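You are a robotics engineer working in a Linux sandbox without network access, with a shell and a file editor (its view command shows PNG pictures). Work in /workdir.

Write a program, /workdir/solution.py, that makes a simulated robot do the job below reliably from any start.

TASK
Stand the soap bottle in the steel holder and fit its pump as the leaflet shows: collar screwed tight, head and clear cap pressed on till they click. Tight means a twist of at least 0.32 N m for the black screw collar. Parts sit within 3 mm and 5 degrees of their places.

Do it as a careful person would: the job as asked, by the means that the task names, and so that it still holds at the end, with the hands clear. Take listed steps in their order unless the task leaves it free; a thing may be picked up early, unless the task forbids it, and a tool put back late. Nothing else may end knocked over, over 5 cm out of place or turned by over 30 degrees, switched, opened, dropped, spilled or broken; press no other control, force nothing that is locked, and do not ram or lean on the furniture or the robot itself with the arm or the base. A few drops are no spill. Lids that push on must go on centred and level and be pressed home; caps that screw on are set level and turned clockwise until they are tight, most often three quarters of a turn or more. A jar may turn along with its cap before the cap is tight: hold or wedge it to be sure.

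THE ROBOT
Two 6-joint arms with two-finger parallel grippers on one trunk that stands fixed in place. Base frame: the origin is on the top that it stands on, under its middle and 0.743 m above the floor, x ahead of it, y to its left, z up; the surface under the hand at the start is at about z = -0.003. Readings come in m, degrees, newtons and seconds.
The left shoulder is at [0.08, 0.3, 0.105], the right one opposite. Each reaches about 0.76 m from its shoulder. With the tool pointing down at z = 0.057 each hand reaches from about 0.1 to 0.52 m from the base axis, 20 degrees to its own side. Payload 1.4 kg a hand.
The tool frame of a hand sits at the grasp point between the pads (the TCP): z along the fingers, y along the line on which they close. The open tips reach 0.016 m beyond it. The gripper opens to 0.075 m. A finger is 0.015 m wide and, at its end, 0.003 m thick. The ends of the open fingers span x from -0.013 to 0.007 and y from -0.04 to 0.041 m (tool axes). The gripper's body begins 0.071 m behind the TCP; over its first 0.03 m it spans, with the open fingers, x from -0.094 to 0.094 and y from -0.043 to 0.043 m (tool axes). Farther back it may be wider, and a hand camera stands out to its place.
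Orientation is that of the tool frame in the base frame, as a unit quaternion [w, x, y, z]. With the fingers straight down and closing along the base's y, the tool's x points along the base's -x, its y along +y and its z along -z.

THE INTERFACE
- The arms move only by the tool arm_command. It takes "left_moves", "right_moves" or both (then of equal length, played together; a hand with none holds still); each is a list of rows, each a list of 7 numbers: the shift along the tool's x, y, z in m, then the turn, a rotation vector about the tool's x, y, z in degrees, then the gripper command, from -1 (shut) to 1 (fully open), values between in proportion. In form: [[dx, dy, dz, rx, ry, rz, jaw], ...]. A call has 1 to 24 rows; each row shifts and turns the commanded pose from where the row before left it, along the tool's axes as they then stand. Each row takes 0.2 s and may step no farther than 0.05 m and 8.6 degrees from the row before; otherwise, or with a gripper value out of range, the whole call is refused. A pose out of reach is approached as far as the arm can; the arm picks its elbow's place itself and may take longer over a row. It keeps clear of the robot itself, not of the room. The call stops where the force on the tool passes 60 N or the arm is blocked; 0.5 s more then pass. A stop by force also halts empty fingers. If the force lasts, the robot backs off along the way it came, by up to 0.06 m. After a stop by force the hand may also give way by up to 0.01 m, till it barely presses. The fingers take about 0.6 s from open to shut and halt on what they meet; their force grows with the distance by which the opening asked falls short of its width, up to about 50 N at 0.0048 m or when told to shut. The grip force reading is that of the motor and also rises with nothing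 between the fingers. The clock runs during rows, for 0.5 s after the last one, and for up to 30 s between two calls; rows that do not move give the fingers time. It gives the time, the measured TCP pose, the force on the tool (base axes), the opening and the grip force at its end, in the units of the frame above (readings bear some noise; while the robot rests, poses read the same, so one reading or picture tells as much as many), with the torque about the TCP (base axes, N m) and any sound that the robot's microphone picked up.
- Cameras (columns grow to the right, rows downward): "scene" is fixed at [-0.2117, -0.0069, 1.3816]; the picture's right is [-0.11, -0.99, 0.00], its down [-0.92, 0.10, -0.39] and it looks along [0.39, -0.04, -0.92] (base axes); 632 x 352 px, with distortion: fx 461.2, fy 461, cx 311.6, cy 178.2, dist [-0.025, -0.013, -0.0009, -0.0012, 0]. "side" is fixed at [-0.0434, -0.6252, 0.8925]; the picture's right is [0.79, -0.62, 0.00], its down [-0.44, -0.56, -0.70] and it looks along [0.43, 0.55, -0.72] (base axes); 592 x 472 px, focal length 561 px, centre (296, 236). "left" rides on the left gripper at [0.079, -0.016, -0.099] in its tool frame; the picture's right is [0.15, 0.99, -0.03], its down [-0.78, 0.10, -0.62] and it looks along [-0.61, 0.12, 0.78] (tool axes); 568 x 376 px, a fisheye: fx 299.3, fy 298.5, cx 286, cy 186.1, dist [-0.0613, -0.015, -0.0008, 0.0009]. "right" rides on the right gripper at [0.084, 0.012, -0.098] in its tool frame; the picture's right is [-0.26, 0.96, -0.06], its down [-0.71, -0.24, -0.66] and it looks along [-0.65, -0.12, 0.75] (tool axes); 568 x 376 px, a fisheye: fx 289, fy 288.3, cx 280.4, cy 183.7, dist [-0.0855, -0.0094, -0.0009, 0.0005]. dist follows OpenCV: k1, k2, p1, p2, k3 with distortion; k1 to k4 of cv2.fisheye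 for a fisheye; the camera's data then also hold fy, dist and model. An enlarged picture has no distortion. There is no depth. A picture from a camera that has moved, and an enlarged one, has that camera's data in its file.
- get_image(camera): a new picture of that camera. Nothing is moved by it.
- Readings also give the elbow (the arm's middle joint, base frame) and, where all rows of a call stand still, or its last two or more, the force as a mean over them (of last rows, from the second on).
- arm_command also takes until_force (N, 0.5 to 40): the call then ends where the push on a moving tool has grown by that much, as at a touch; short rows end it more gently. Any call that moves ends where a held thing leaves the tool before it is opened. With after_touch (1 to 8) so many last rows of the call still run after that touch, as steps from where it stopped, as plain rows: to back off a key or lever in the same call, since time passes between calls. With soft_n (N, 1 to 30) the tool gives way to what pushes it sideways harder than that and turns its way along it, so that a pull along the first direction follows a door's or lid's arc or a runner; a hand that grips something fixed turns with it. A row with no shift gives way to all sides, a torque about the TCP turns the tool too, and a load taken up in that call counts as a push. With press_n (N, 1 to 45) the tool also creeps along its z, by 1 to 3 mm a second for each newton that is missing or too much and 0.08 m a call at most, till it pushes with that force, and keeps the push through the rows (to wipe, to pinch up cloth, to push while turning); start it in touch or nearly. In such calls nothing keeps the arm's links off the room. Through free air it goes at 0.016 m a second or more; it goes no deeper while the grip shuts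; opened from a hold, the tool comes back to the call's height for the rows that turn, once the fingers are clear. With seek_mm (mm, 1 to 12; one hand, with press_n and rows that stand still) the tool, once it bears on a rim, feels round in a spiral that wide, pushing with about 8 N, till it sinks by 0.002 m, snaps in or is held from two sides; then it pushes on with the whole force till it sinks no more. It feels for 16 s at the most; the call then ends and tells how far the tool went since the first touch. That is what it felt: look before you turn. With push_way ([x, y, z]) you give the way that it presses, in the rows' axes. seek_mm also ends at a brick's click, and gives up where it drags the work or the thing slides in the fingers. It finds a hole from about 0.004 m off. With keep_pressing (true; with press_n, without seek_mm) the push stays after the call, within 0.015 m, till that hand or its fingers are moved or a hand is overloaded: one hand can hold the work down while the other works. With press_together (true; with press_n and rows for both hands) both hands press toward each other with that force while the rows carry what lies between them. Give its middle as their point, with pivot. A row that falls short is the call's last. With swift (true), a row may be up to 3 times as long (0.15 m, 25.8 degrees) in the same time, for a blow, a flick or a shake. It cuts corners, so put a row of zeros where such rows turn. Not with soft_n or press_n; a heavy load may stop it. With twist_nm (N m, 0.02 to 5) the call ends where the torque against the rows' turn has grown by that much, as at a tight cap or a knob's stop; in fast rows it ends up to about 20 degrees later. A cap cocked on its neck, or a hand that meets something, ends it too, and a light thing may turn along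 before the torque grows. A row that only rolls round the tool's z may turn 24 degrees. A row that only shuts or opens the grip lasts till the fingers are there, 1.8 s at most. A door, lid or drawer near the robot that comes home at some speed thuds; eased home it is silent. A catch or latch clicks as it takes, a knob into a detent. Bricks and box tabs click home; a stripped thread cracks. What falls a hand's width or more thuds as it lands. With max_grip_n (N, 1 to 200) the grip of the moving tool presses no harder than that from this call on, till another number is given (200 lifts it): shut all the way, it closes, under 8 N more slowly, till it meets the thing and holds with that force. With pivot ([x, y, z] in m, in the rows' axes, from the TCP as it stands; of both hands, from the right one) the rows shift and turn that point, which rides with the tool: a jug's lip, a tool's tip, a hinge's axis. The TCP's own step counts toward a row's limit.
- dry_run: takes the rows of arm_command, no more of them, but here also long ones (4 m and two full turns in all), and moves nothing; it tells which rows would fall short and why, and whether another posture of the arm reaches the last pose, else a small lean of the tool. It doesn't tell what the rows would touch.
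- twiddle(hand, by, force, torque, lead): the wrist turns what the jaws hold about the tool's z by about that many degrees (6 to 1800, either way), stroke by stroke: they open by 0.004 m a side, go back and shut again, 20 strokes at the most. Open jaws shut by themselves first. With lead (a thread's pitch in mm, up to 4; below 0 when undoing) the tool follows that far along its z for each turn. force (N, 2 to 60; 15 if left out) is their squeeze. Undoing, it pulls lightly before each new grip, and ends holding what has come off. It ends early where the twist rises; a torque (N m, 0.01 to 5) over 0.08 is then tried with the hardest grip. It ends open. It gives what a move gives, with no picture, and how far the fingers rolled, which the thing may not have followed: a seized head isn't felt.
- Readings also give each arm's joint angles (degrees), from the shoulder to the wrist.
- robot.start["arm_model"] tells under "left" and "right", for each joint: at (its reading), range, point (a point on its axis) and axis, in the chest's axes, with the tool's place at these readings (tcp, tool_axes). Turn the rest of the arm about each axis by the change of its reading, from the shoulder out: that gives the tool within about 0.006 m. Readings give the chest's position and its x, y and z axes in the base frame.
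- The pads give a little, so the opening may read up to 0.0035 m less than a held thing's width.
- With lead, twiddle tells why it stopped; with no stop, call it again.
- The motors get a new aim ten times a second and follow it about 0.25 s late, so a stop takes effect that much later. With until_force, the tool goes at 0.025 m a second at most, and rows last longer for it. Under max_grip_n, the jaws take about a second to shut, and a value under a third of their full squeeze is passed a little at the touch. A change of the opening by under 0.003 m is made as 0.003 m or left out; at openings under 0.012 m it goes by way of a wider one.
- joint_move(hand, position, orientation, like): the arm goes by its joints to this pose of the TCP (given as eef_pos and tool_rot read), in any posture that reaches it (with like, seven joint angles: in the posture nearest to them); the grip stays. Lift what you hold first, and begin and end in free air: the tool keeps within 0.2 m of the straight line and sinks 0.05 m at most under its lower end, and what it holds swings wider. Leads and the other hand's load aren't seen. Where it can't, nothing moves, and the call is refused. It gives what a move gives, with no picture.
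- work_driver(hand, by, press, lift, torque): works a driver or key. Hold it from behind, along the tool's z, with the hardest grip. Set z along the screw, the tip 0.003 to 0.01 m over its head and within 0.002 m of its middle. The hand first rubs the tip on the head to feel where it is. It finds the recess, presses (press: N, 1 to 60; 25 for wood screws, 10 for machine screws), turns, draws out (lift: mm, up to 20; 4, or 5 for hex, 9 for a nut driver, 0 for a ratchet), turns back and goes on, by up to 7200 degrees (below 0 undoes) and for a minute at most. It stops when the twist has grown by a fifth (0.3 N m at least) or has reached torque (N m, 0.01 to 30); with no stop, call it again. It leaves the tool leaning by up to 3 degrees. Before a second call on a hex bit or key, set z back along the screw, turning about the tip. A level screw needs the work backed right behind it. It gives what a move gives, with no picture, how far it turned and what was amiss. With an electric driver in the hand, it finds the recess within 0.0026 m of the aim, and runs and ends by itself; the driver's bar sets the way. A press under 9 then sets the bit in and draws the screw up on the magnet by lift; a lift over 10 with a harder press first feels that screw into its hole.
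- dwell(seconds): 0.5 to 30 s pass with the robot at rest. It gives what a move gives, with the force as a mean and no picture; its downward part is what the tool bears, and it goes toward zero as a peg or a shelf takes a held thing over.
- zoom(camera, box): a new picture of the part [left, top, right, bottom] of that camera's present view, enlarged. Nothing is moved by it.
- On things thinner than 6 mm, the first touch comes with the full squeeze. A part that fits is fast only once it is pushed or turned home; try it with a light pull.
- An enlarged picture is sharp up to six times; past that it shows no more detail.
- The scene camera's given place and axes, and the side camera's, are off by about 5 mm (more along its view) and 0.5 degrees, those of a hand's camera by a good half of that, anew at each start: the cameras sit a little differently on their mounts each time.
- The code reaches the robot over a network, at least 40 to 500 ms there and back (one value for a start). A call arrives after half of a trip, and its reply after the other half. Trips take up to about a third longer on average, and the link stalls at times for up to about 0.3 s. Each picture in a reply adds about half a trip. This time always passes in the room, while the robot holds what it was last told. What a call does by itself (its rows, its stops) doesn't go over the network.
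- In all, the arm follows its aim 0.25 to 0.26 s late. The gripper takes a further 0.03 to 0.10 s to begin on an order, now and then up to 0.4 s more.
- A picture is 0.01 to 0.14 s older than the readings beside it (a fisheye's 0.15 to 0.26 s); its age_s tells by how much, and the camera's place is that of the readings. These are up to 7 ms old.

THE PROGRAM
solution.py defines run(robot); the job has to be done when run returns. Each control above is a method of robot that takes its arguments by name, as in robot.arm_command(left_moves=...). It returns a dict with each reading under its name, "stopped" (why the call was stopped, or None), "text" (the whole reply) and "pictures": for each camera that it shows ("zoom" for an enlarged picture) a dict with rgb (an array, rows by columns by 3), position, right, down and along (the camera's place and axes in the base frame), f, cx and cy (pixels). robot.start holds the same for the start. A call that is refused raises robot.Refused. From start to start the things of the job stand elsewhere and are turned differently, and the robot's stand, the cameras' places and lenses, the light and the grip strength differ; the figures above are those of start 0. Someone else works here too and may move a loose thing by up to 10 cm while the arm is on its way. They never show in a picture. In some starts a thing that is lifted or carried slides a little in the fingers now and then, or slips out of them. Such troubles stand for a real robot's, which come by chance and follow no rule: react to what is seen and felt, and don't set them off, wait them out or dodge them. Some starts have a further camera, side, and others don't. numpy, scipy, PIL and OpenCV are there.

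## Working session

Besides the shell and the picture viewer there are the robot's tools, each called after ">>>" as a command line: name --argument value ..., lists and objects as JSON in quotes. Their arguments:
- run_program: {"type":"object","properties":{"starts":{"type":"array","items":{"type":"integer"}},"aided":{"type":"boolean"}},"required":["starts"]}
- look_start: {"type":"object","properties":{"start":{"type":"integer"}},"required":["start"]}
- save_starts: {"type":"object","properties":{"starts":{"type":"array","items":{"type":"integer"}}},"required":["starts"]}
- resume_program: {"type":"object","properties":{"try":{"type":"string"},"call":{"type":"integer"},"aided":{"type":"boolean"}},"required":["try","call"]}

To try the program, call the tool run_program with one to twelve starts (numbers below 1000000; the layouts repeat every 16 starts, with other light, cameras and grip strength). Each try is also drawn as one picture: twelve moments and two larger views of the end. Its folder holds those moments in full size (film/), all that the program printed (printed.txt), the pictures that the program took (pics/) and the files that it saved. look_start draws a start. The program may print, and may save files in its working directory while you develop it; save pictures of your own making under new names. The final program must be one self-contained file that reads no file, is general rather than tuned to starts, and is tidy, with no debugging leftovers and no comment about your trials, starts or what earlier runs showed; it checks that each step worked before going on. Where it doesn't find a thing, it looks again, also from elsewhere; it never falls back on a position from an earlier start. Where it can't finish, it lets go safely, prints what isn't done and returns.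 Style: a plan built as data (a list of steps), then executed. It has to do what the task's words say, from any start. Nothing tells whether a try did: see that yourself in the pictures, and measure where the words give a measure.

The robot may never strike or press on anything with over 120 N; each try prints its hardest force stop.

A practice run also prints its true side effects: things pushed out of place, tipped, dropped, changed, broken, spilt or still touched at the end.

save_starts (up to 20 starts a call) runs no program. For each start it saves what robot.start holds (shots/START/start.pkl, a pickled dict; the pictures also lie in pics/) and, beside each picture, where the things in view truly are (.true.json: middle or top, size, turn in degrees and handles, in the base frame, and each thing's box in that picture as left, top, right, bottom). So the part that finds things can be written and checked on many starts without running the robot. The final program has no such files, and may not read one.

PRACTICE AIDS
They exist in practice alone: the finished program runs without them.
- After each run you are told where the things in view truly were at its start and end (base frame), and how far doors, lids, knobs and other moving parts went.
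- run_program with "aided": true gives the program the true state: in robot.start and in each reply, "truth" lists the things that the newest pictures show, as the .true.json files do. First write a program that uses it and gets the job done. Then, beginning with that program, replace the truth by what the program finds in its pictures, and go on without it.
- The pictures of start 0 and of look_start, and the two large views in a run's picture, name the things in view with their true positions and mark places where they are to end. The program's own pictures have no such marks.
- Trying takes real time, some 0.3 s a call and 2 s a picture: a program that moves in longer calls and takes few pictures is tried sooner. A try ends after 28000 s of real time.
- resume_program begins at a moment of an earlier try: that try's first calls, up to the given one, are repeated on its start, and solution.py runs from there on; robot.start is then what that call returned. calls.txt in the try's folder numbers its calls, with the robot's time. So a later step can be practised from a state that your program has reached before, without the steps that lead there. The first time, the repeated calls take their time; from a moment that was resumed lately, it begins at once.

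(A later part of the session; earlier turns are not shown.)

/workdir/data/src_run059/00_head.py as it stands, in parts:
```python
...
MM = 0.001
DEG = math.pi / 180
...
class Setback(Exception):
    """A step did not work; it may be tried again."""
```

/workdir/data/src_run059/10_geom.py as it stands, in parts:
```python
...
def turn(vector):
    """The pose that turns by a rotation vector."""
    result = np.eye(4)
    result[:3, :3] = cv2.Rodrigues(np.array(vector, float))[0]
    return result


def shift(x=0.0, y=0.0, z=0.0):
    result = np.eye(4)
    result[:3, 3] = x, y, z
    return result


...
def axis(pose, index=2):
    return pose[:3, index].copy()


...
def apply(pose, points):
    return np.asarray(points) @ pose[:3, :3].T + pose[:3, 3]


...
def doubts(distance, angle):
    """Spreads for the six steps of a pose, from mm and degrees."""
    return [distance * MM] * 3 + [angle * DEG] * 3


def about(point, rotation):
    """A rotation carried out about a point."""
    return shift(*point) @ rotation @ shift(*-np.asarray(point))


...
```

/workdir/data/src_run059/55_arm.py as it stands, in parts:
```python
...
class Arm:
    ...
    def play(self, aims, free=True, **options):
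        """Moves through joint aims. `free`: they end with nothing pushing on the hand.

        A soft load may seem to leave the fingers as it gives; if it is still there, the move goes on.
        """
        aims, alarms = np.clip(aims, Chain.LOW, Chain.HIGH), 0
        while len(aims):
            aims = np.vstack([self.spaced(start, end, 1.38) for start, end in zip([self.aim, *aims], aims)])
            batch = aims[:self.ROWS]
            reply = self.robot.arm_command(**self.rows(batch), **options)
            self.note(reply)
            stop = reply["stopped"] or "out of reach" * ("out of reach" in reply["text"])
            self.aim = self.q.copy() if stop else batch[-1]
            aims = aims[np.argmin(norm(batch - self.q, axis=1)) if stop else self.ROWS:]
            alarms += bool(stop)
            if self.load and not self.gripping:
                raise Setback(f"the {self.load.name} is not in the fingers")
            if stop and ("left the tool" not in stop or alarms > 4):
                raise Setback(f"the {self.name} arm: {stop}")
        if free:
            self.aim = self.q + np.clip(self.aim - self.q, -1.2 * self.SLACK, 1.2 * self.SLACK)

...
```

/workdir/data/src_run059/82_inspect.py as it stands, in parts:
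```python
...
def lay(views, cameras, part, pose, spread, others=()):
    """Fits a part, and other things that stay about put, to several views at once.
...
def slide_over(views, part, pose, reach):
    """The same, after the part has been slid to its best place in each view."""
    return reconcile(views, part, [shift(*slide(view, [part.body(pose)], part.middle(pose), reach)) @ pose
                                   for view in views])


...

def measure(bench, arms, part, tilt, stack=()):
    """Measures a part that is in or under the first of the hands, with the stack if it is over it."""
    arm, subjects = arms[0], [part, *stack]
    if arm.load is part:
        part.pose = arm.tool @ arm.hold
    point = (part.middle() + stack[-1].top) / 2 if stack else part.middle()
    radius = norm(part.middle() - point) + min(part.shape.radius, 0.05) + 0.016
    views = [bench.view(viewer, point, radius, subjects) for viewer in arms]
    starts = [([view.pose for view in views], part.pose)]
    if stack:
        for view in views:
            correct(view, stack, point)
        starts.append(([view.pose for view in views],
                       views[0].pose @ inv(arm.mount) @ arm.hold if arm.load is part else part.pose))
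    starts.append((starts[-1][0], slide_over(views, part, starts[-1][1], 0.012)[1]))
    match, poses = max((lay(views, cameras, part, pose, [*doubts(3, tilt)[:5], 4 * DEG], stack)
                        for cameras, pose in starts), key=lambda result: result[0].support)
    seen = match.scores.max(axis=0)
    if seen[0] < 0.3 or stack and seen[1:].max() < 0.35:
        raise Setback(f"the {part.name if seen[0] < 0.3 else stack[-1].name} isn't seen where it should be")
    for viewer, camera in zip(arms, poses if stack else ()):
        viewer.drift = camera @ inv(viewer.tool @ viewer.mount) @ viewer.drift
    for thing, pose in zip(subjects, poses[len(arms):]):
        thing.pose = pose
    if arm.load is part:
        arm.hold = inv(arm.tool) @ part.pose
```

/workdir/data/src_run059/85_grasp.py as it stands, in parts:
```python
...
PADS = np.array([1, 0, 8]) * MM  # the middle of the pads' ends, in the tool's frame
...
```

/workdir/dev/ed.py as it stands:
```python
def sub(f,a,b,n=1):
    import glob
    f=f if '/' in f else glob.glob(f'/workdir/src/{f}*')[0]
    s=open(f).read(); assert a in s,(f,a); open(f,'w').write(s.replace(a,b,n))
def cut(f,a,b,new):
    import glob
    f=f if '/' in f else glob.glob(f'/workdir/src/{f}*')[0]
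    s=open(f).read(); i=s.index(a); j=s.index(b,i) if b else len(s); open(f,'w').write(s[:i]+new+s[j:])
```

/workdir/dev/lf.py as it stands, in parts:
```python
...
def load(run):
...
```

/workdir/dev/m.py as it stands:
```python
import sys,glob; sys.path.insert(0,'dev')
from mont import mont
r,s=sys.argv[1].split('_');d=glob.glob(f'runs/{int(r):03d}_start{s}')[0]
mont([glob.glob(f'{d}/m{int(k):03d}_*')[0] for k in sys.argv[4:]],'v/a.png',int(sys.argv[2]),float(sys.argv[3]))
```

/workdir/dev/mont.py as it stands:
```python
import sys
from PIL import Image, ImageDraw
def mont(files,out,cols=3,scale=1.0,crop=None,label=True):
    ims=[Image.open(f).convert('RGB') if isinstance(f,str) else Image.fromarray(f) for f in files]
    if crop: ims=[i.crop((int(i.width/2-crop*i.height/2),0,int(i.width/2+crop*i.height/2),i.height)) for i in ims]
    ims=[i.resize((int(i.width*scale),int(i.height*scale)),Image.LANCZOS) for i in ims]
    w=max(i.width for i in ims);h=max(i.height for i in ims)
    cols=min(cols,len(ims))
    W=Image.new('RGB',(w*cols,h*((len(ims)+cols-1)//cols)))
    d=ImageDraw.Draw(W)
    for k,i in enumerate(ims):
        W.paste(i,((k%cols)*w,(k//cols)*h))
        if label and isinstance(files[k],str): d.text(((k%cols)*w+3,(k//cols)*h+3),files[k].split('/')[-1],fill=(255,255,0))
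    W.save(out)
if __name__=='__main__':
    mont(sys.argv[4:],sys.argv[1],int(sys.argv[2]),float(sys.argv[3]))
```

```bash
cd /workdir && cat src/95_plan.py; cat dev/dbg.py dev/x18.py
```

```text
# ---------------------------------------------------------------- the plan

def raise_hands(bench):
    """Lifts both hands straight up, clear of whatever stands beside them."""
    for arm, height in itertools.product(bench.arms, (0.15, 0.21)):
        if arm.tool[2, 3] < height - 0.01:
            arm.rise(height - arm.tool[2, 3])


Step = namedtuple("Step", "aim action parts")
PLAN = [
    Step("raise the hands", raise_hands, []),
    Step("find the things on the table", survey, []),
    Step("measure the arms by their cameras", calibrate, []),
    Step("find the clear cap", locate, ["cap"]),
    Step("find the head", locate, ["head"]),
    Step("find the collar", locate, ["collar"]),
    Step("stand the bottle in the holder", set_on, ["bottle"]),
    Step("put the pump into the bottle", set_on, ["pump"]),
    Step("set the collar on the neck", set_on, ["collar"]),
    Step("screw the collar tight", screw_tight, ["collar"]),
    Step("see how the holder stands now", locate_stack, []),
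    Step("set the head on the pump", set_on, ["head"]),
    Step("press the head till it clicks", press_on, ["head"]),
    Step("set the clear cap on the collar", set_on, ["cap"]),
    Step("press the clear cap till it clicks", press_on, ["cap"]),
]
TRIES = 8


def carry_out(bench, step):
    """Tries a step till it has worked; after each setback the hands are freed. False if it never does."""
    troubles = Setback, bench.robot.Refused, np.linalg.LinAlgError, cv2.error
    for arm in bench.arms:
        arm.mishaps.clear()
    for attempt in range(TRIES):
        try:
            if attempt:
                stand_down(bench)
                if step.parts:
                    locate_stack(bench)
            step.action(bench, *(bench.things[name] for name in step.parts))
            return True
        except troubles as trouble:
            print(f"Setback in the step '{step.aim}': {trouble}.")
    with contextlib.suppress(*troubles):
        stand_down(bench)
    return False


def run(robot):
    bench = Bench(robot)
    for number, step in enumerate(PLAN):
        if not carry_out(bench, step):
            print("Not done: " + "; ".join(step.aim for step in PLAN[number:]) + ".")
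            return
    print("The bottle stands in its holder with pump, collar, head and cap fitted.")
import pickle,time,traceback,sys
np.set_printoptions(precision=2,suppress=True,linewidth=190)
LOG=open('log.txt','w')
def log(*a,p=print): p(*a,file=LOG,flush=True)
NM={'bottle board':'rack','cap board':'board'}
TRUTH={}
def take(r):
    for t in r.get('truth') or []: TRUTH[NM.get(t['name'],t['name'].split()[-1])]=t
def truth(robot):
    if not TRUTH: return
    for c in ('side','scene'):
        if c in robot.start['pictures']: take(robot.get_image(camera=c))
def err(t,pose=None):
    if t.name not in TRUTH or (t.pose is None and pose is None): return '?'
    pose=t.pose if pose is None else pose;tr=TRUTH[t.name]
    m=apply(t.body(pose).frame,t.shape.middle);c=np.array(tr['centre'])
    if t.name=='leaflet': c=apply(at(c,turn_z(tr['yaw']*DEG)),-np.array(tr['size'])/2);m=place(pose)
    return '%s%s t%d/%d'%(t.name,((m-c)*1000).round(0).astype(int),angle_between(axis(pose),UP)/DEG,tr['tilt'])
def draw(view,bodies,cam=None):
    cam=view.pose if cam is None else cam
    im=(255*np.clip(view.rgb/np.percentile(view.rgb,99.7),0,1)**0.8).astype(np.uint8)
    for b in bodies:
        P,D=visible_edges(b,place(cam),bodies,view.screens(cam))
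        for u in lens_pixels(view.lens,apply(inv(cam)@b.frame,P)):
            if np.abs(u).max()<3000: cv2.circle(im,tuple(np.round(u*8).astype(int)),9,(255,0,0),-1,cv2.LINE_AA,3)
    return im
def keep(name,im): cv2.imwrite(name+'.jpg',im[...,::-1])
def plain(v): return dict(pic=v.lens,T=v.pose)
CLK=[0,0];SHOT=[0];LAST={}
def state(b):
    if not TRUTH: return
    truth(b.robot);h=np.array(TRUTH['holder']['centre'])
    log('TRUE',*['%s%s y%d t%d'%(n,((np.array(TRUTH[n]['centre'])-h*(n!='holder'))*1000).round().astype(int),TRUTH[n]['yaw'],TRUTH[n]['tilt']) for n in ('holder','bottle','pump','collar','head','cap') if n in TRUTH])
def shot(tag,views,bodies,cams):
    SHOT[0]+=1;ims=[cv2.resize(draw(v,bodies,c),(480,480)) for v,c in zip(views,cams)];keep('m%03d_%s'%(SHOT[0],tag),np.hstack(ims));return '#%d'%SHOT[0]
def dump(b):
    keep=lambda o:{k:v for k,v in vars(o).items() if isinstance(v,(np.ndarray,float,bool,int))}
    pickle.dump(dict(start=b.robot.start,bench=keep(b),cams=b.cameras,arms=[keep(a) for a in b.arms],things={n:keep(t) for n,t in b.things.items()},stack=[t.name for t in b.stack],calls=CLK[1]),open('state%d.pkl'%CLK[1],'wb'))
def restore(robot,path):
    d=pickle.load(open('/workdir/runs/'+path+'.pkl','rb'));now=dict(robot.start);robot.start.update(d['start']);b=Bench(robot)
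    vars(b).update(d['bench']);b.cameras=d['cams'];b.stack=[b.things[n] for n in d['stack']];CLK[1]=d['calls']
    for a,v in zip(b.arms,d['arms']): vars(a).update(v);q=a.q;a.note(now);log('restored',(a.q-q)/DEG)
    for n,v in d['things'].items(): vars(b.things[n]).update(v)
    instrument(b);take(now);return b
def instrument(b):
    G=globals();R=b.robot
    class P:
        def __getattr__(s,k):
            f=getattr(R,k)
            if k not in('arm_command','zoom','get_image','dwell','dry_run'): return f
            def g(**kw):
                r=f(**kw);CLK[1]+=1;CLK[0]=r.get('clock',CLK[0])
                if r.get('stopped') or r.get('heard'): log('   !!',CLK,r.get('stopped'),r.get('heard'))
                if k!='dry_run' and 'out of reach' in r['text']: log('   OOR',[l for l in r['text'].split('\n') if 'reach' in l],len(kw.get('left_moves') or kw['right_moves']),LAST.get('goal'))
                return r
            return g
    b.robot=P()
    for a in b.arms: a.robot=b.robot
    def wrapf(name,after=None,before=None,ns=G):
        f=ns[name] if ns is G else getattr(ns,name)
        def g(*a,**k):
            if before: before(*a,**k)
            try: r=f(*a,**k)
            except Setback as e:
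                if name=='measure': after(None,*a,**k)
                raise
            if after: after(r,*a,**k)
            return r
        g.__name__=name
        if ns is G: G[name]=g
        else: setattr(ns,name,g)
    def mf(part,h): m=misfit(b,part,h);return 'side %.1f z %.1f tilt %.1f spin %.1f'%(m[0]*1e3,m[1]*1e3/b.scale+h,m[2]/DEG,m[3]/DEG)
    wrapf('lay',lambda r,views,cams,part,pose,spread,others=():(LAST.get('views') is not views or r[0].support>LAST['r'][0].support) and LAST.update(r=r,views=views,things=[part,*others]))
    def am(r,bench,arms,part,tilt,stack=()):
        m,P=LAST['r'];n=len(arms);a=arms[0]
        log('  meas',CLK[1],part.name,shot(part.name,LAST['views'],[t.body(p) for t,p in zip(LAST['things'],P[n:])],P),'sc',m.scores[:,0],m.scores[:,-1] if stack else '',mf(part,0)+(' P%.2f'%(misfit(b,b.things['pump'],0)[1]*1e3/b.scale) if len(stack)>2 else '') if stack else 'at %s t%.0f'%((part.middle()*1000).round(1),part.tilt/DEG),'hold %s'%(apply(inv(a.tool),part.on_axis(part.grip.heights[0]))*1000).round(1))
    wrapf('measure',am)
    def ar(r,views,part,point): log('  recog',CLK[1],part.name,shot('r'+part.name,views,[part.body(r[1])],[v.pose for v in views]),r[0].scores.ravel(),'sup %.1f'%r[0].support,r[2],(part.middle(r[1])*1000).round(),'t%d h%d'%(angle_between(axis(r[1]),UP)/DEG,heading(axis(r[1]))/DEG))
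    def dr(views,part,point):
        if part.name in('head','cap','collar'):
            truth(b.robot);pickle.dump(dict(name=part.name,point=point,scale=b.scale,truth=TRUTH.get(part.name),ground=b.ground(point),views=[dict(pic=v.lens,T=v.pose,fingers=[r[0].frame for r in v.riders]) for v in views]),open('rec%d_%s.pkl'%(CLK[1],part.name),'wb'))
    wrapf('recognise',ar,dr)
    wrapf('plan_grasp',lambda r,bench,part:log(' plan',part.name,r[0].name,'direct' if r[2] is None else 'LAYOVER %d'%(r[2]/DEG),'q',(r[0].joints(r[1])/DEG).round(),'lean %d'%(angle_between(axis(r[1]),-UP)/DEG)))
    wrapf('watch',lambda r,*a:log(' watch',*[(x.name,(x.q/DEG).round()) for x in r]))
    wrapf('plan_screwing',lambda r,*a:log(' screw',r[0].name,'arc',len(r[1])*6-6,'helper',(b.other(r[0]).joints(r[2])/DEG).round()))
    wrapf('push',lambda r,a,p,f:log('  push',CLK[1],f,'click' if r else '','F',a.force),ns=Arm)
    wrapf('grip',lambda r,a,w,f=200:w<a.opening-.002 and log('  gripped %.1f'%(a.opening*1000)),ns=Arm)
    wrapf('travel',None,lambda b,a,q:LAST.update(goal=((a.q/DEG).round(),(q/DEG).round())),ns=Bench)
    TQ=[]
    wrapf('note',lambda r,a,rep:TQ.append(a.torque[2]),ns=Arm)
    wrapf('stroke',lambda r,a,*k:log('  stroke',CLK[1],r,' '.join('%d'%(100*t) for t in TQ),'F',a.force),lambda *a:TQ.clear())
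    for n in ('set_on','screw_tight','press_on'): wrapf(n,None,lambda bench,part,n=n:log('==',n,part.name,CLK,'cpu %d rss %d'%(time.process_time(),__import__('resource').getrusage(0).ru_maxrss/1024)) or dump(b))
    wrapf('fit',lambda r,views,*a:len(views)>6 and log('calib',len(views),np.sort(r.scores[:-1].T)[:,-2],r.scores[-1],'least',r.scores.max(1).min()))
    wrapf('survey',lambda r,b:truth(b.robot) or log('survey',CLK,*[err(t) for t in b.things.values()]))
    wrapf('inspect',lambda r,b,t:r or log(' not there',t.name,CLK[1]))
    wrapf('plan_view',lambda r,rob,name,cam:log(' planview',name,CLK[1]) or keep('plan%d'%CLK[1],r.rgb))
    wrapf('stand_down',lambda r,b:log(' stood down',CLK[1]) or state(b))
    PLAN[:]=[s._replace(action=G[s.action.__name__]) for s in PLAN]
_carry=carry_out
def print(*a): log('SETBACK' if 'Setback' in a[0] else 'PRINT',CLK[1],*a,[x.name for x in traceback.extract_tb(sys.exc_info()[2]) if x.name!='g'][1:])
def carry_out(b,step):
    if not hasattr(b,'inst'): b.inst=1;instrument(b);take(b.robot.start)
    try: r=_carry(b,step)
    except Exception: log('Error',traceback.format_exc()[-1500:]);r=False
    if step.action.__name__ in('set_on','screw_tight','press_on'): state(b)
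    return r
```

```bash
cd /workdir && grep -n -B14 -A3 SETBACK runs/059_start105/log.txt | cut -c1-190; echo; grep -n -B14 -A2 SETBACK runs/059_start112/log.txt | cut -c1-190
```

```text
7-  recog 101 head #2 [0.82 0.77] sup 9.5 True [ 236. -338.   15.] t0 h51
8-  recog 109 collar #3 [0.66 0.72] sup 9.1 True [ 173. -285.   16.] t0 h-14
9-== set_on bottle [170.7, 109] cpu 52 rss 350
10-  recog 116 bottle #4 [0.65 0.63] sup 8.2 True [221.  38.  56.] t0 h-25
11- plan bottle left direct q [-58.   2.  25.  46.   0.  -9.] lean 17
12-  meas 121 bottle #5 sc [0.7]  at [221.5  38.3  56.8] t0 hold [23.   1.9 70. ]
13-  meas 123 bottle #6 sc [0.67]  at [222.1  38.4  57.1] t0 hold [14.1  0.1 47.1]
14-  meas 125 bottle #7 sc [0.62]  at [222.2  38.2  56.7] t0 hold [ 8.3 -0.7 29.4]
15-  meas 127 bottle #8 sc [0.63]  at [221.1  37.9  57.3] t0 hold [ 0.3 -0.7  7.4]
16-  gripped 42.8
17-   !! [214.4, 129] stopped in row 8 (left hand): the held thing left the tool; the commanded pose is now the measured one None
18-  meas 131 bottle #9 sc [0.38]  at [218.2  42.8  94. ] t2 hold [ 5.1  0.5 11.3]
19- watch ('left', array([-62.,  44., -51.,  79.,   7., -25.])) ('right', array([ -19.,  -15.,   37.,   80.,   44., -110.]))
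20-  meas 138 bottle #10 sc [0.4  0.32] [0.67 0.65] side 4.4 z 60.2 tilt 1.8 spin 0.5 hold [ 8.1  0.5 18.4]
21:SETBACK 143 Setback in the step 'stand the bottle in the holder': something is in the way of the left hand. ['set_on', 'line_up', 'settle']
22- stood down 160
23-  recog 166 holder #11 [0.83 0.8 ] sup 10.1 True [ 287. -125.   11.] t0 h-65
24-== set_on bottle [274.9, 166] cpu 66 rss 350

136-== press_on head [1222.8, 652] cpu 143 rss 353
137-== set_on cap [1222.8, 652] cpu 143 rss 353
138-  recog 659 cap #65 [0.58 0.54] sup 4.8 True [ 437. -195.   17.] t90 h109
139- plan cap right direct q [ 36.  38.  -1.  63. -31. -72.] lean 29
140-  meas 664 cap #66 sc [0.78]  at [ 437.3 -197.2   19. ] t90 hold [-21.1   0.5  48.9]
141-  meas 666 cap #67 sc [0.77]  at [ 438.  -196.5   18.6] t90 hold [-11.1  -0.2  26.1]
142-  meas 668 cap #68 sc [0.79]  at [ 437.4 -194.1   18.5] t90 hold [-1.1 -1.3  7.6]
143-  gripped 35.4
144-  meas 674 cap #69 sc [0.53]  at [ 437.3 -195.5   68.1] t90 hold [ 1.4 -0.6  7.7]
145- watch ('right', array([ 50., -27.,  32.,  26.,  -1.,  -1.])) ('left', array([-26., -18.,  28.,  43., -49., -52.]))
146-  meas 681 cap #70 sc [0.42 0.44] [0.68 0.67] side 4.3 z 77.2 tilt 4.2 spin -0.0 P106.21 hold [ 1.9 -1.2  8.9]
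147-  meas 684 cap #71 sc [0.54 0.41] [0.69 0.7 ] side 4.1 z 78.6 tilt 0.8 spin -0.0 P106.16 hold [1.7 1.2 8.8]
148-  meas 687 cap #72 sc [0.49 0.4 ] [0.7  0.71] side 1.1 z 78.3 tilt 0.3 spin -0.0 P106.12 hold [1.7 1.3 8.8]
149-  meas 696 cap #73 sc [0.48 0.41] [0.67 0.63] side 0.4 z 65.1 tilt 0.6 spin -0.0 P106.12 hold [1.7 1.2 8.8]
150:SETBACK 699 Setback in the step 'set the clear cap on the collar': something is in the way of the right hand. ['set_on', 'line_up', 'settle']
151- stood down 719
152-  recog 724 holder #74 [0.66 0.64] sup 13.4 True [281. -42.  84.] t0 h-63
--
155- plan cap right direct q [ 37.  35.   3.  60. -32. -75.] lean 29
156-  meas 736 cap #76 sc [0.76]  at [ 435.6 -193.6   19.3] t90 hold [-19.9  -1.9  47.7]
157-  meas 738 cap #77 sc [0.78]  at [ 435.6 -194.9   18.9] t90 hold [-8.8 -0.3 25.2]
158-  meas 740 cap #78 sc [0.8]  at [ 435.6 -194.6   19. ] t90 hold [ 1.2 -1.5  6.6]
159-  gripped 36.7
160-  meas 744 cap #79 sc [0.56]  at [ 435.8 -195.1   66.2] t90 hold [ 1.  -0.3  7.1]
161- watch ('right', array([ 63., -23.,  28.,  31., -32.,  20.])) ('left', array([-37., -12.,  10.,  61., -32.,  36.]))
162-  meas 751 cap #80 sc [0.53 0.58] [0.48 0.55] side 1.3 z 79.8 tilt 0.4 spin -0.0 P106.13 hold [ 1.2 -0.9  6.9]
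163-  meas 759 cap #81 sc [0.5  0.59] [0.5  0.59] side 1.0 z 65.2 tilt 0.3 spin -0.0 P106.14 hold [ 1.2 -1.   7. ]
164-  meas 766 cap #82 sc [0.33 0.27] [0.45 0.52] side 7.6 z 34.4 tilt 1.0 spin -0.0 P106.17 hold [ 1.1  0.3 -1. ]
165-  meas 775 cap #83 sc [0.33 0.3 ] [0.56 0.47] side 5.5 z 30.3 tilt 1.8 spin -0.0 P106.23 hold [ 4.   2.9 -3.6]
166-  meas 784 cap #84 sc [0.35 0.29] [0.37 0.22] side 1.8 z 29.9 tilt 0.6 spin -0.0 P106.24 hold [ 3.9  2.5 -2.9]
167-  meas 792 cap #85 sc [0.31 0.25] [0.56 0.3 ] side 3.0 z 30.1 tilt 1.7 spin -0.0 P106.32 hold [ 3.6  2.7 -3.3]
168-  meas 796 cap #86 sc [0.32 0.25] [0.53 0.21] side 2.1 z 29.9 tilt 0.5 spin -0.0 P106.37 hold [ 3.2  2.5 -2.6]
169:SETBACK 796 Setback in the step 'set the clear cap on the collar': the cap can't be lined up. ['set_on', 'line_up']
170- stood down 815
171-  recog 820 holder #87 [0.65 0.58] sup 11.8 True [282. -42.  84.] t0 h-28
```

```bash
cd /workdir && for s in 104 105 106 107 108 109 110 111 112 113; do echo "== $s"; grep -E '!!|True [0-9-]+ .*F|push .* 48 ' runs/059_start$s/log.txt | cut -c1-150; done
```

```text
== 104
  stroke 475 True 6 10 11 8 9 39 56 56 65 F [ 0.9 -3.8  3.5]
  stroke 487 True 69 F [ 2.2 -6.2  4.8]
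   !! [1109.9, 673] None snap
  push 673 48 click F [1.8 0.7 7.2]
   !! [1309.7, 810] None snap
  push 810 48 click F [ 0.2 -0.2 15.3]
== 105
   !! [214.4, 129] stopped in row 8 (left hand): the held thing left the tool; the commanded pose is now the measured one None
  stroke 587 True 13 16 15 15 21 68 F [3.8 0.6 1.5]
  stroke 594 True 67 F [4.8 0.1 1.5]
   !! [983.2, 656] None snap
  push 656 48 click F [ 0.8 -0.3  6.7]
   !! [1132.5, 764] None snap
  push 764 48 click F [-1.3  0.1 10.3]
== 106
  stroke 487 True 11 7 8 11 11 11 44 47 54 67 F [ 1.3 -5.8  2.4]
  stroke 496 True 82 F [ 0.2 -5.3  2.5]
   !! [768.9, 559] None snap
  push 559 48 click F [ 0.4 -0.7 13.1]
   !! [938.3, 700] None snap
  push 700 48 click F [-1.1 -2.3 17.9]
== 107
  stroke 543 True 36 54 70 F [ 3.4 -0.3  0.1]
  stroke 551 True 60 F [3.8 1.3 0.5]
   !! [1051.9, 619] None snap
  push 619 48 click F [-1.5  0.6  6.7]
   !! [1259.4, 741] None snap
  push 741 48 click F [ 2.1  0.2 35.3]
== 108
  stroke 459 True 7 7 4 10 9 11 12 6 9 5 15 15 7 14 13 14 8 40 51 76 F [-6.   2.2 -3.2]
  stroke 467 True 91 F [-1.6 -2.1 -1. ]
   !! [818.4, 542] None snap
  push 542 48 click F [ 2.8  3.5 20.8]
   !! [1015.6, 665] None snap
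  push 665 48 click F [ 1.  -1.1 12.4]
== 109
  stroke 472 True 5 10 16 8 10 12 13 12 8 12 18 60 F [ 1.8 -5.4  0.9]
  stroke 484 True 64 F [ 5.4 -9.8  3.6]
   !! [867.0, 577] None snap
  push 577 48 click F [ 1.   2.4 32.8]
   !! [1006.5, 677] None snap
  push 677 48 click F [-0.1 -0.1 21.4]
== 110
  stroke 542 True 2 10 7 9 10 9 10 24 28 56 77 F [4.4 0.8 0.8]
  stroke 549 True 79 F [ 1.3 -2.5  0.7]
   !! [1125.4, 624] None snap
  push 624 48 click F [-1.1 -0.2 16.5]
   !! [1339.9, 738] None snap
  push 738 48 click F [ 2.1 -0.5 15.6]
== 111
  stroke 523 True 10 -4 5 5 10 12 11 7 11 48 57 F [3.5 1.  0.1]
  stroke 530 True 73 F [5.5 0.8 2.4]
   !! [844.6, 601] None snap
  push 601 48 click F [ 1.7  1.5 35.8]
   !! [990.9, 696] None snap
  push 696 48 click F [ 0.5 -0.7 21.2]
== 112
  stroke 562 True 37 56 F [ 0.9 -1.9 -1.9]
  stroke 570 True 72 F [2.8 0.7 0.9]
   !! [1193.3, 638] None snap
  push 638 48 click F [ 0.6  2.5 32.2]
   !! [1785.7, 922] None snap
  push 922 48 click F [-2.4 -1.5 35.4]
== 113
  stroke 510 True 63 F [1.1 0.3 0. ]
  stroke 520 True 102 F [-0.1 -2.4  0.2]
   !! [829.6, 594] None snap
  push 594 48 click F [-1.2 -1.1 28.2]
   !! [990.9, 708] None snap
  push 708 48 click F [ 1.7  0.5 34.7]
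```

```bash
cd /workdir && python3 dev/m.py 59_112 2 0.8 73 81 82 83 84 86 && sed -n 171,200p runs/059_start112/log.txt | cut -c1-170
```

```text
  recog 820 holder #87 [0.65 0.58] sup 11.8 True [282. -42.  84.] t0 h-28
== set_on cap [1582.1, 820] cpu 204 rss 353
  recog 825 cap #88 [0.67 0.61] sup 6.5 True [ 371. -242.   31.] t0 h45
 plan cap right direct q [12. -0. 34. 34. -4.  4.] lean 23
  meas 830 cap #89 sc [0.65]  at [ 371.6 -242.5   31.8] t0 hold [18.3 -0.7 50.7]
  meas 832 cap #90 sc [0.59]  at [ 372.  -243.1   31.5] t0 hold [ 9.1 -0.5 28.5]
  meas 834 cap #91 sc [0.57]  at [ 372.5 -242.5   31.3] t0 hold [0.9 0.2 8. ]
  gripped 36.0
  meas 837 cap #92 sc [0.49]  at [ 373.4 -242.4   82.7] t2 hold [-0.3  0.4  6. ]
 watch ('right', array([ 51.,   4., -12.,  73.,  -2.,  -3.])) ('left', array([-41., -36.,  41.,  29., -26.,  12.]))
  meas 843 cap #93 sc [0.44 0.51] [0.68 0.75] side 3.0 z 72.5 tilt 1.3 spin -0.0 P106.11 hold [3.1 1.1 9.2]
  meas 846 cap #94 sc [0.44 0.47] [0.72 0.78] side 3.3 z 79.0 tilt 0.7 spin -0.0 P106.10 hold [3.6 1.2 8.8]
  meas 849 cap #95 sc [0.38 0.5 ] [0.71 0.78] side 1.7 z 78.9 tilt 1.2 spin -0.0 P106.05 hold [2.8 0.9 9.5]
  meas 856 cap #96 sc [0.38 0.58] [0.68 0.75] side 1.7 z 64.3 tilt 1.0 spin -0.0 P106.03 hold [ 2.2  0.6 10.2]
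  meas 864 cap #97 sc [0.39 0.55] [0.67 0.76] side 0.6 z 65.9 tilt 0.6 spin -0.0 P106.06 hold [ 2.3  0.5 10.3]
  meas 867 cap #98 sc [0.55 0.57] [0.63 0.67] side 2.1 z 29.8 tilt 0.3 spin -0.0 P106.08 hold [ 2.8  0.  10. ]
  meas 875 cap #99 sc [0.6  0.56] [0.61 0.67] side 0.6 z 30.0 tilt 0.2 spin -0.0 P106.07 hold [ 2.9  0.1 10. ]
  push 877 3  F [2.1 2.8 5.7]
  meas 879 cap #100 sc [0.55 0.59] [0.69 0.68] side 0.5 z 19.8 tilt 0.3 spin -0.0 P106.12 hold [3.1 0.1 9.8]
  push 881 4  F [-1.1 -1.5  2.4]
  meas 889 cap #101 sc [0.6  0.63] [0.68 0.65] side 0.4 z 19.6 tilt 0.1 spin -0.0 P106.05 hold [18.7  0.2 47.8]
== press_on cap [1735.8, 893] cpu 224 rss 353
 watch ('right', array([ 50.,  12., -22.,  82.,  -2.,   0.])) ('left', array([-91., -19.,  36.,  36.,  51.,  40.]))
  meas 903 cap #102 sc [0.51 0.43] [0.65 0.69] side 0.5 z 19.9 tilt 0.5 spin -0.0 P106.07 hold [20.8 -0.2 56.2]
  meas 906 cap #103 sc [0.57 0.41] [0.67 0.7 ] side 0.5 z 19.7 tilt 0.4 spin -0.0 P106.04 hold [14.8 -0.1 39.2]
   !! [1785.7, 922] None snap
  push 922 48 click F [-2.4 -1.5 35.4]
  meas 927 cap #104 sc [0.53 0.51] [0.68 0.71] side 0.2 z 18.3 tilt 0.2 spin -0.0 P106.04 hold [18.5  0.6 48.6]
PRINT 934 The bottle stands in its holder with pump, collar, head and cap fitted. []
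```

View /workdir/v/a.png

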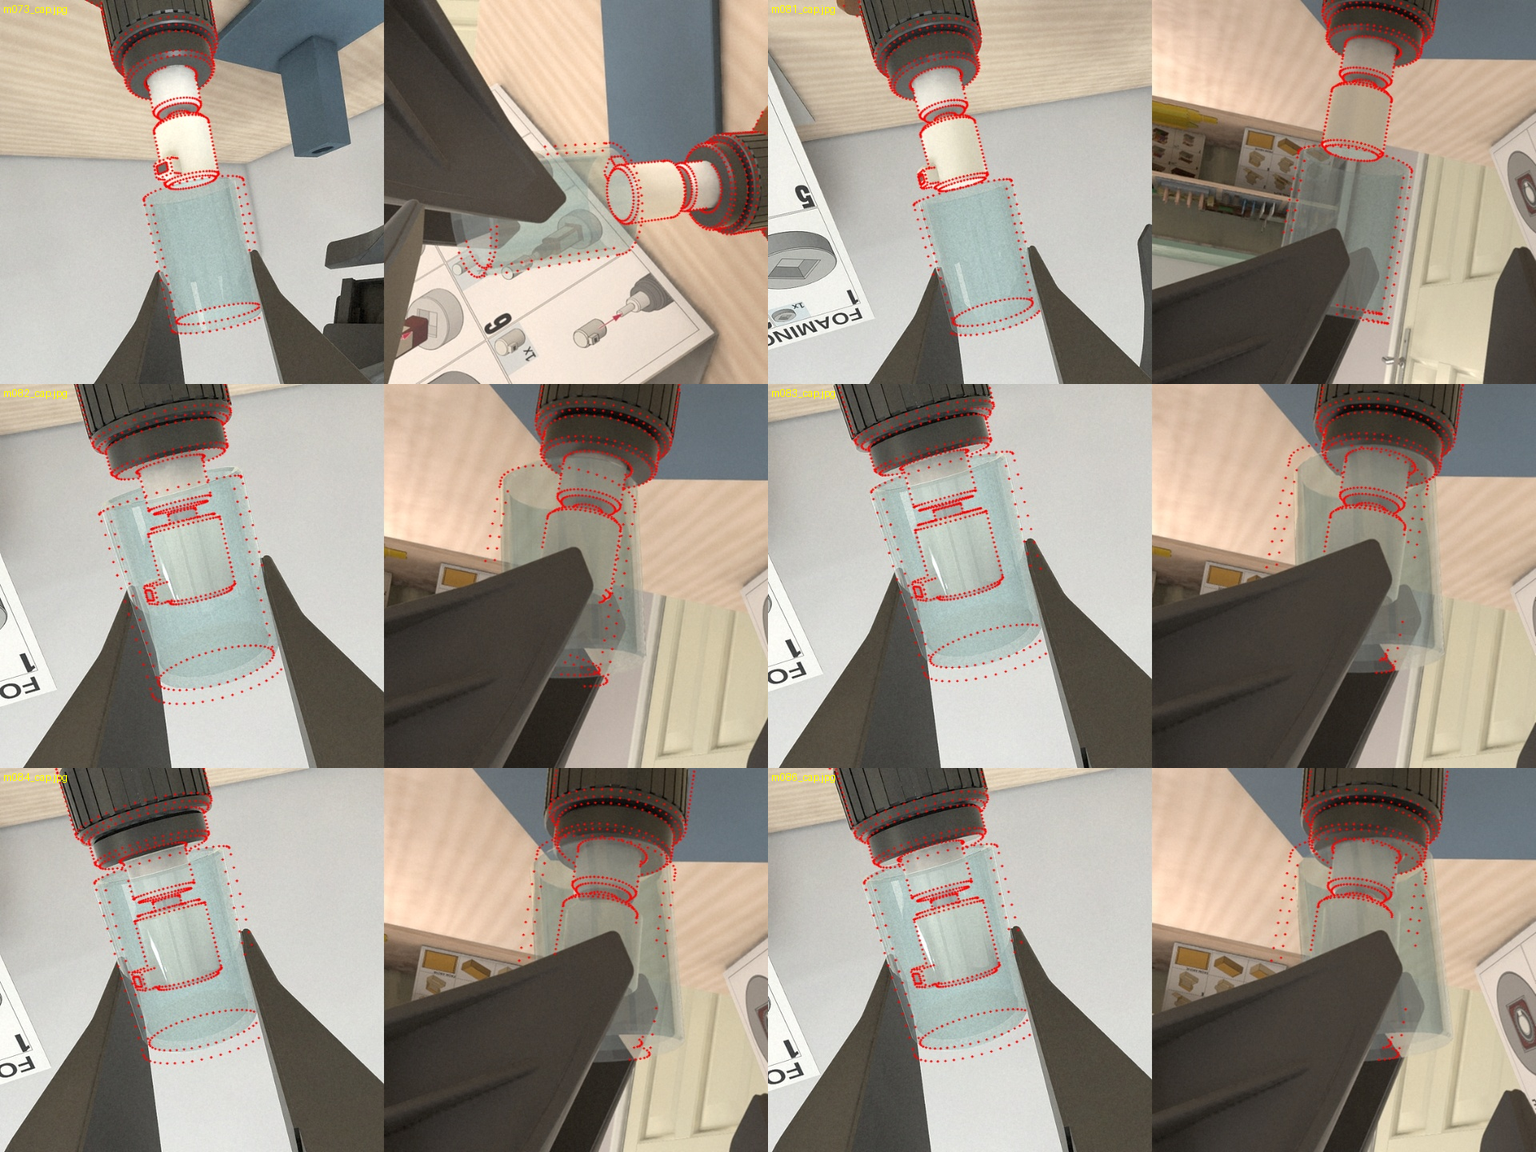

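```bash
cd /workdir && python3 dev/m.py 59_105 2 0.9 8 9 10 && sed -n 24,45p runs/059_start105/log.txt | cut -c1-170
```

```text
== set_on bottle [274.9, 166] cpu 66 rss 350
  recog 172 bottle #12 [0.27 0.13] sup -2.4 False [253.   8.  78.] t88 h-132
 not there bottle 172
 planview scene 191
  recog 195 bottle #13 [0.7 0.7] sup 7.7 True [250.  11.  26.] t90 h-45
 plan bottle right direct q [41. 24. 14. 53. 24. 83.] lean 24
  meas 201 bottle #14 sc [0.65]  at [250.4  12.2  26.7] t91 hold [-17.9   1.5  49.2]
  meas 203 bottle #15 sc [0.6]  at [250.3  11.9  26.9] t91 hold [-8.  -1.4 26.2]
  meas 205 bottle #16 sc [0.58]  at [250.5  11.   27.5] t91 hold [0.3 0.6 6.3]
  gripped 42.8
  meas 211 bottle #17 sc [0.56]  at [249.2   8.5  63.1] t92 hold [ 1.2 -0.4  5.9]
 watch ('right', array([ 26., -44.,  69.,  -1.,  23., -12.])) ('left', array([-65.,  -5.,  37.,  12.,   2.,  -4.]))
  meas 220 bottle #18 sc [0.53 0.67] [0.8  0.71] side 3.5 z 49.3 tilt 0.9 spin -0.1 hold [ 1.1 -0.7  6.1]
  meas 224 bottle #19 sc [0.55 0.64] [0.83 0.72] side 0.3 z 52.3 tilt 0.2 spin -0.0 hold [ 1.1 -0.6  6.2]
  meas 229 bottle #20 sc [0.52 0.64] [0.78 0.71] side 1.2 z 35.8 tilt 0.4 spin -0.3 hold [ 1.  -0.7  6. ]
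  meas 236 bottle #21 sc [0.51 0.68] [0.81 0.72] side 0.9 z 35.2 tilt 0.5 spin -0.3 hold [ 1.2 -0.7  5.9]
  push 238 3  F [-0.2  1.   1.1]
  meas 240 bottle #22 sc [0.5  0.75] [0.79 0.78] side 1.4 z 10.7 tilt 0.2 spin -0.7 hold [ 3.6 -0.4  6.6]
  push 242 4  F [-0.3 -1.6  5.4]
  meas 250 bottle #23 sc [0.69 0.74] [0.73 0.77] side 0.5 z 10.6 tilt 0.2 spin 0.1 hold [57.9  5.6 18.9]
== set_on pump [419.7, 256] cpu 92 rss 350
  recog 260 pump #24 [0.7  0.65] sup 7.7 True [329.  67.  74.] t0 h-50
```

View /workdir/v/a.png

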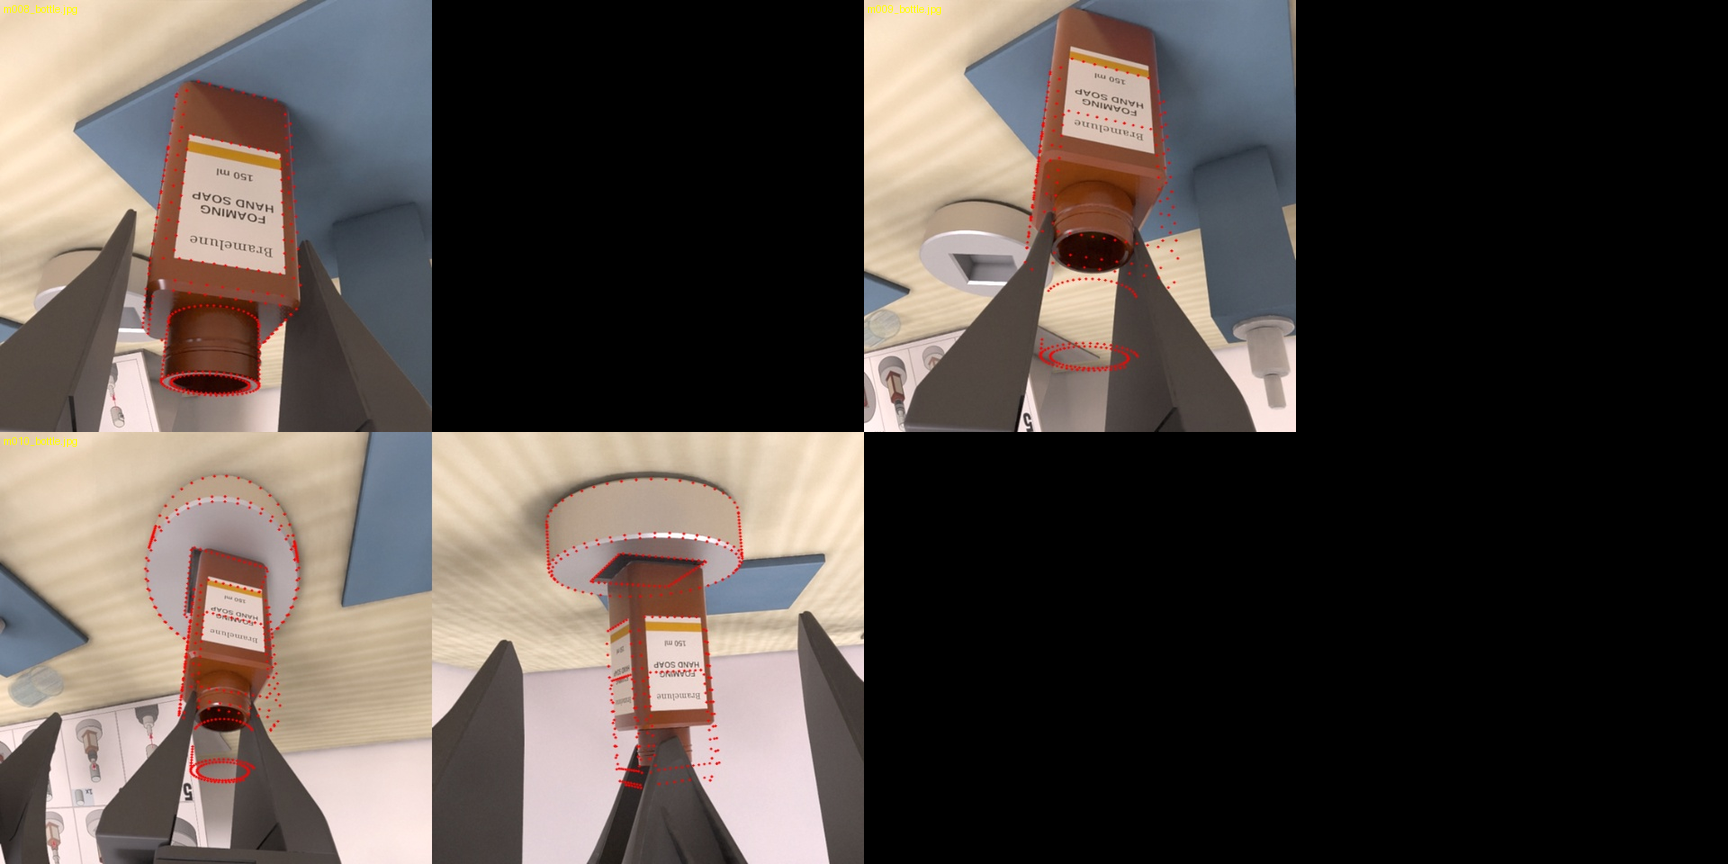

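```bash
cd /workdir && cat dev/ed.py dev/x25.py && cat > /tmp/e1.py <<'EOF'
import sys; sys.path.insert(0,'dev')
from ed import *
sub('55','''            batch = aims[:self.ROWS]
''','''            batch, opening = aims[:self.ROWS], self.opening
''')
sub('55','''            if self.load and not self.gripping:
                raise Setback(f"the {self.load.name} is not in the fingers")
''','''            if self.load and not (self.gripping and self.opening > 0.75 * opening):
                raise Setback(f"the {self.load.name} has slipped")
''')
sub('82','''def measure(bench, arms, part, tilt, stack=()):
    """Measures a part that is in or under the first of the hands, with the stack if it is over it."""
    arm, subjects''','''def slips(arm, pose):
    """Poses to which a held part may have come by sliding down between the pads or swinging about them."""
    pads, closing = apply(arm.tool, PADS), axis(arm.tool, 1)
    return [about(pads, turn(closing * swing * DEG)) @ shift(z=-drop * MM) @ pose
            for drop in range(0, 49, 8) for swing in (-14, 0, 14)]


def measure(bench, arms, part, tilt, stack=()):
    """Measures a part that is in or under the first of the hands, with the stack if it is over it."""
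    def best_fit(starts):
        return max((lay(views, cameras, part, pose, [*doubts(3, tilt)[:5], 4 * DEG], stack)
                    for cameras, pose in starts), key=lambda result: result[0].support)
    arm, subjects''')
cut('82','''    starts.append((starts[-1][0], slide_over''','''    seen = match.scores.max(axis=0)''','''    cameras, expected = starts[-1]
    match, poses = best_fit([*starts, (cameras, slide_over(views, part, expected, 0.012)[1])])
    if arm.load is part and match.scores[:, 0].mean() < 0.42:
        slipped = best_fit((cameras, pose) for pose in slips(arm, expected))
        if slipped[0].support > match.support + 1:
            match, poses = slipped
''')
EOF
python3 /tmp/e1.py; sed -n '/^def slips/,$p' src/82_inspect.py; ls runs/059_start105/pics | sed -n 100,125p | tr '\n' ' '; sed -n 125,140p runs/059_start105/calls.txt | cut -c1-150
```

```text
def sub(f,a,b,n=1):
    import glob
    f=f if '/' in f else glob.glob(f'/workdir/src/{f}*')[0]
    s=open(f).read(); assert a in s,(f,a); open(f,'w').write(s.replace(a,b,n))
def cut(f,a,b,new):
    import glob
    f=f if '/' in f else glob.glob(f'/workdir/src/{f}*')[0]
    s=open(f).read(); i=s.index(a); j=s.index(b,i) if b else len(s); open(f,'w').write(s[:i]+new+s[j:])
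FROM={'72':('053_start72/state528',11),'88':('053_start88/state635',11)}
def run(robot):
    import os
    k=os.getcwd().split('start')[-1];path,first=FROM[k]
    b=restore(robot,path);b.inst=1
    for step in PLAN[first:]:
        if not carry_out(b,step): break
def slips(arm, pose):
    """Poses to which a held part may have come by sliding down between the pads or swinging about them."""
    pads, closing = apply(arm.tool, PADS), axis(arm.tool, 1)
    return [about(pads, turn(closing * swing * DEG)) @ shift(z=-drop * MM) @ pose
            for drop in range(0, 49, 8) for swing in (-14, 0, 14)]


def measure(bench, arms, part, tilt, stack=()):
    """Measures a part that is in or under the first of the hands, with the stack if it is over it."""
    def best_fit(starts):
        return max((lay(views, cameras, part, pose, [*doubts(3, tilt)[:5], 4 * DEG], stack)
                    for cameras, pose in starts), key=lambda result: result[0].support)
    arm, subjects = arms[0], [part, *stack]
    if arm.load is part:
        part.pose = arm.tool @ arm.hold
    point = (part.middle() + stack[-1].top) / 2 if stack else part.middle()
    radius = norm(part.middle() - point) + min(part.shape.radius, 0.05) + 0.016
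    views = [bench.view(viewer, point, radius, subjects) for viewer in arms]
    starts = [([view.pose for view in views], part.pose)]
    if stack:
        for view in views:
            correct(view, stack, point)
        starts.append(([view.pose for view in views],
                       views[0].pose @ inv(arm.mount) @ arm.hold if arm.load is part else part.pose))
    cameras, expected = starts[-1]
    match, poses = best_fit([*starts, (cameras, slide_over(views, part, expected, 0.012)[1])])
    if arm.load is part and match.scores[:, 0].mean() < 0.42:
        slipped = best_fit((cameras, pose) for pose in slips(arm, expected))
        if slipped[0].support > match.support + 1:
            match, poses = slipped
    seen = match.scores.max(axis=0)
    if seen[0] < 0.3 or stack and seen[1:].max() < 0.35:
        raise Setback(f"the {part.name if seen[0] < 0.3 else stack[-1].name} isn't seen where it should be")
    for viewer, camera in zip(arms, poses if stack else ()):
        viewer.drift = camera @ inv(viewer.tool @ viewer.mount) @ viewer.drift
    for thing, pose in zip(subjects, poses[len(arms):]):
        thing.pose = pose
    if arm.load is part:
        arm.hold = inv(arm.tool) @ part.pose
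099_zoom.png 100_zoom.json 100_zoom.png 101_zoom.json 101_zoom.png 102_zoom.json 102_zoom.png 103_zoom.json 103_zoom.png 104_zoom.json 104_zoom.png 105_zoom.json 105_zoom.png 106_zoom.json 106_zoom.png 109_zoom.json 109_zoom.png 111_zoom.json 111_zoom.png 114_zoom.json 114_zoom.png 118_zoom.json 118_zoom.png 123_zoom.json 123_zoom.png 128_zoom.json 125 208.1 s zoom
126 209.7 s arm_command
127 209.8 s zoom
128 211.7 s arm_command
129 214.4 s arm_command
130 215.2 s arm_command
131 215.4 s zoom
132 216.7 s arm_command
133 220.1 s arm_command
134 221.2 s arm_command
135 227.5 s arm_command
136 228.6 s arm_command
137 228.7 s zoom
138 228.9 s zoom
139 230.5 s arm_command
140 231.3 s arm_command
```

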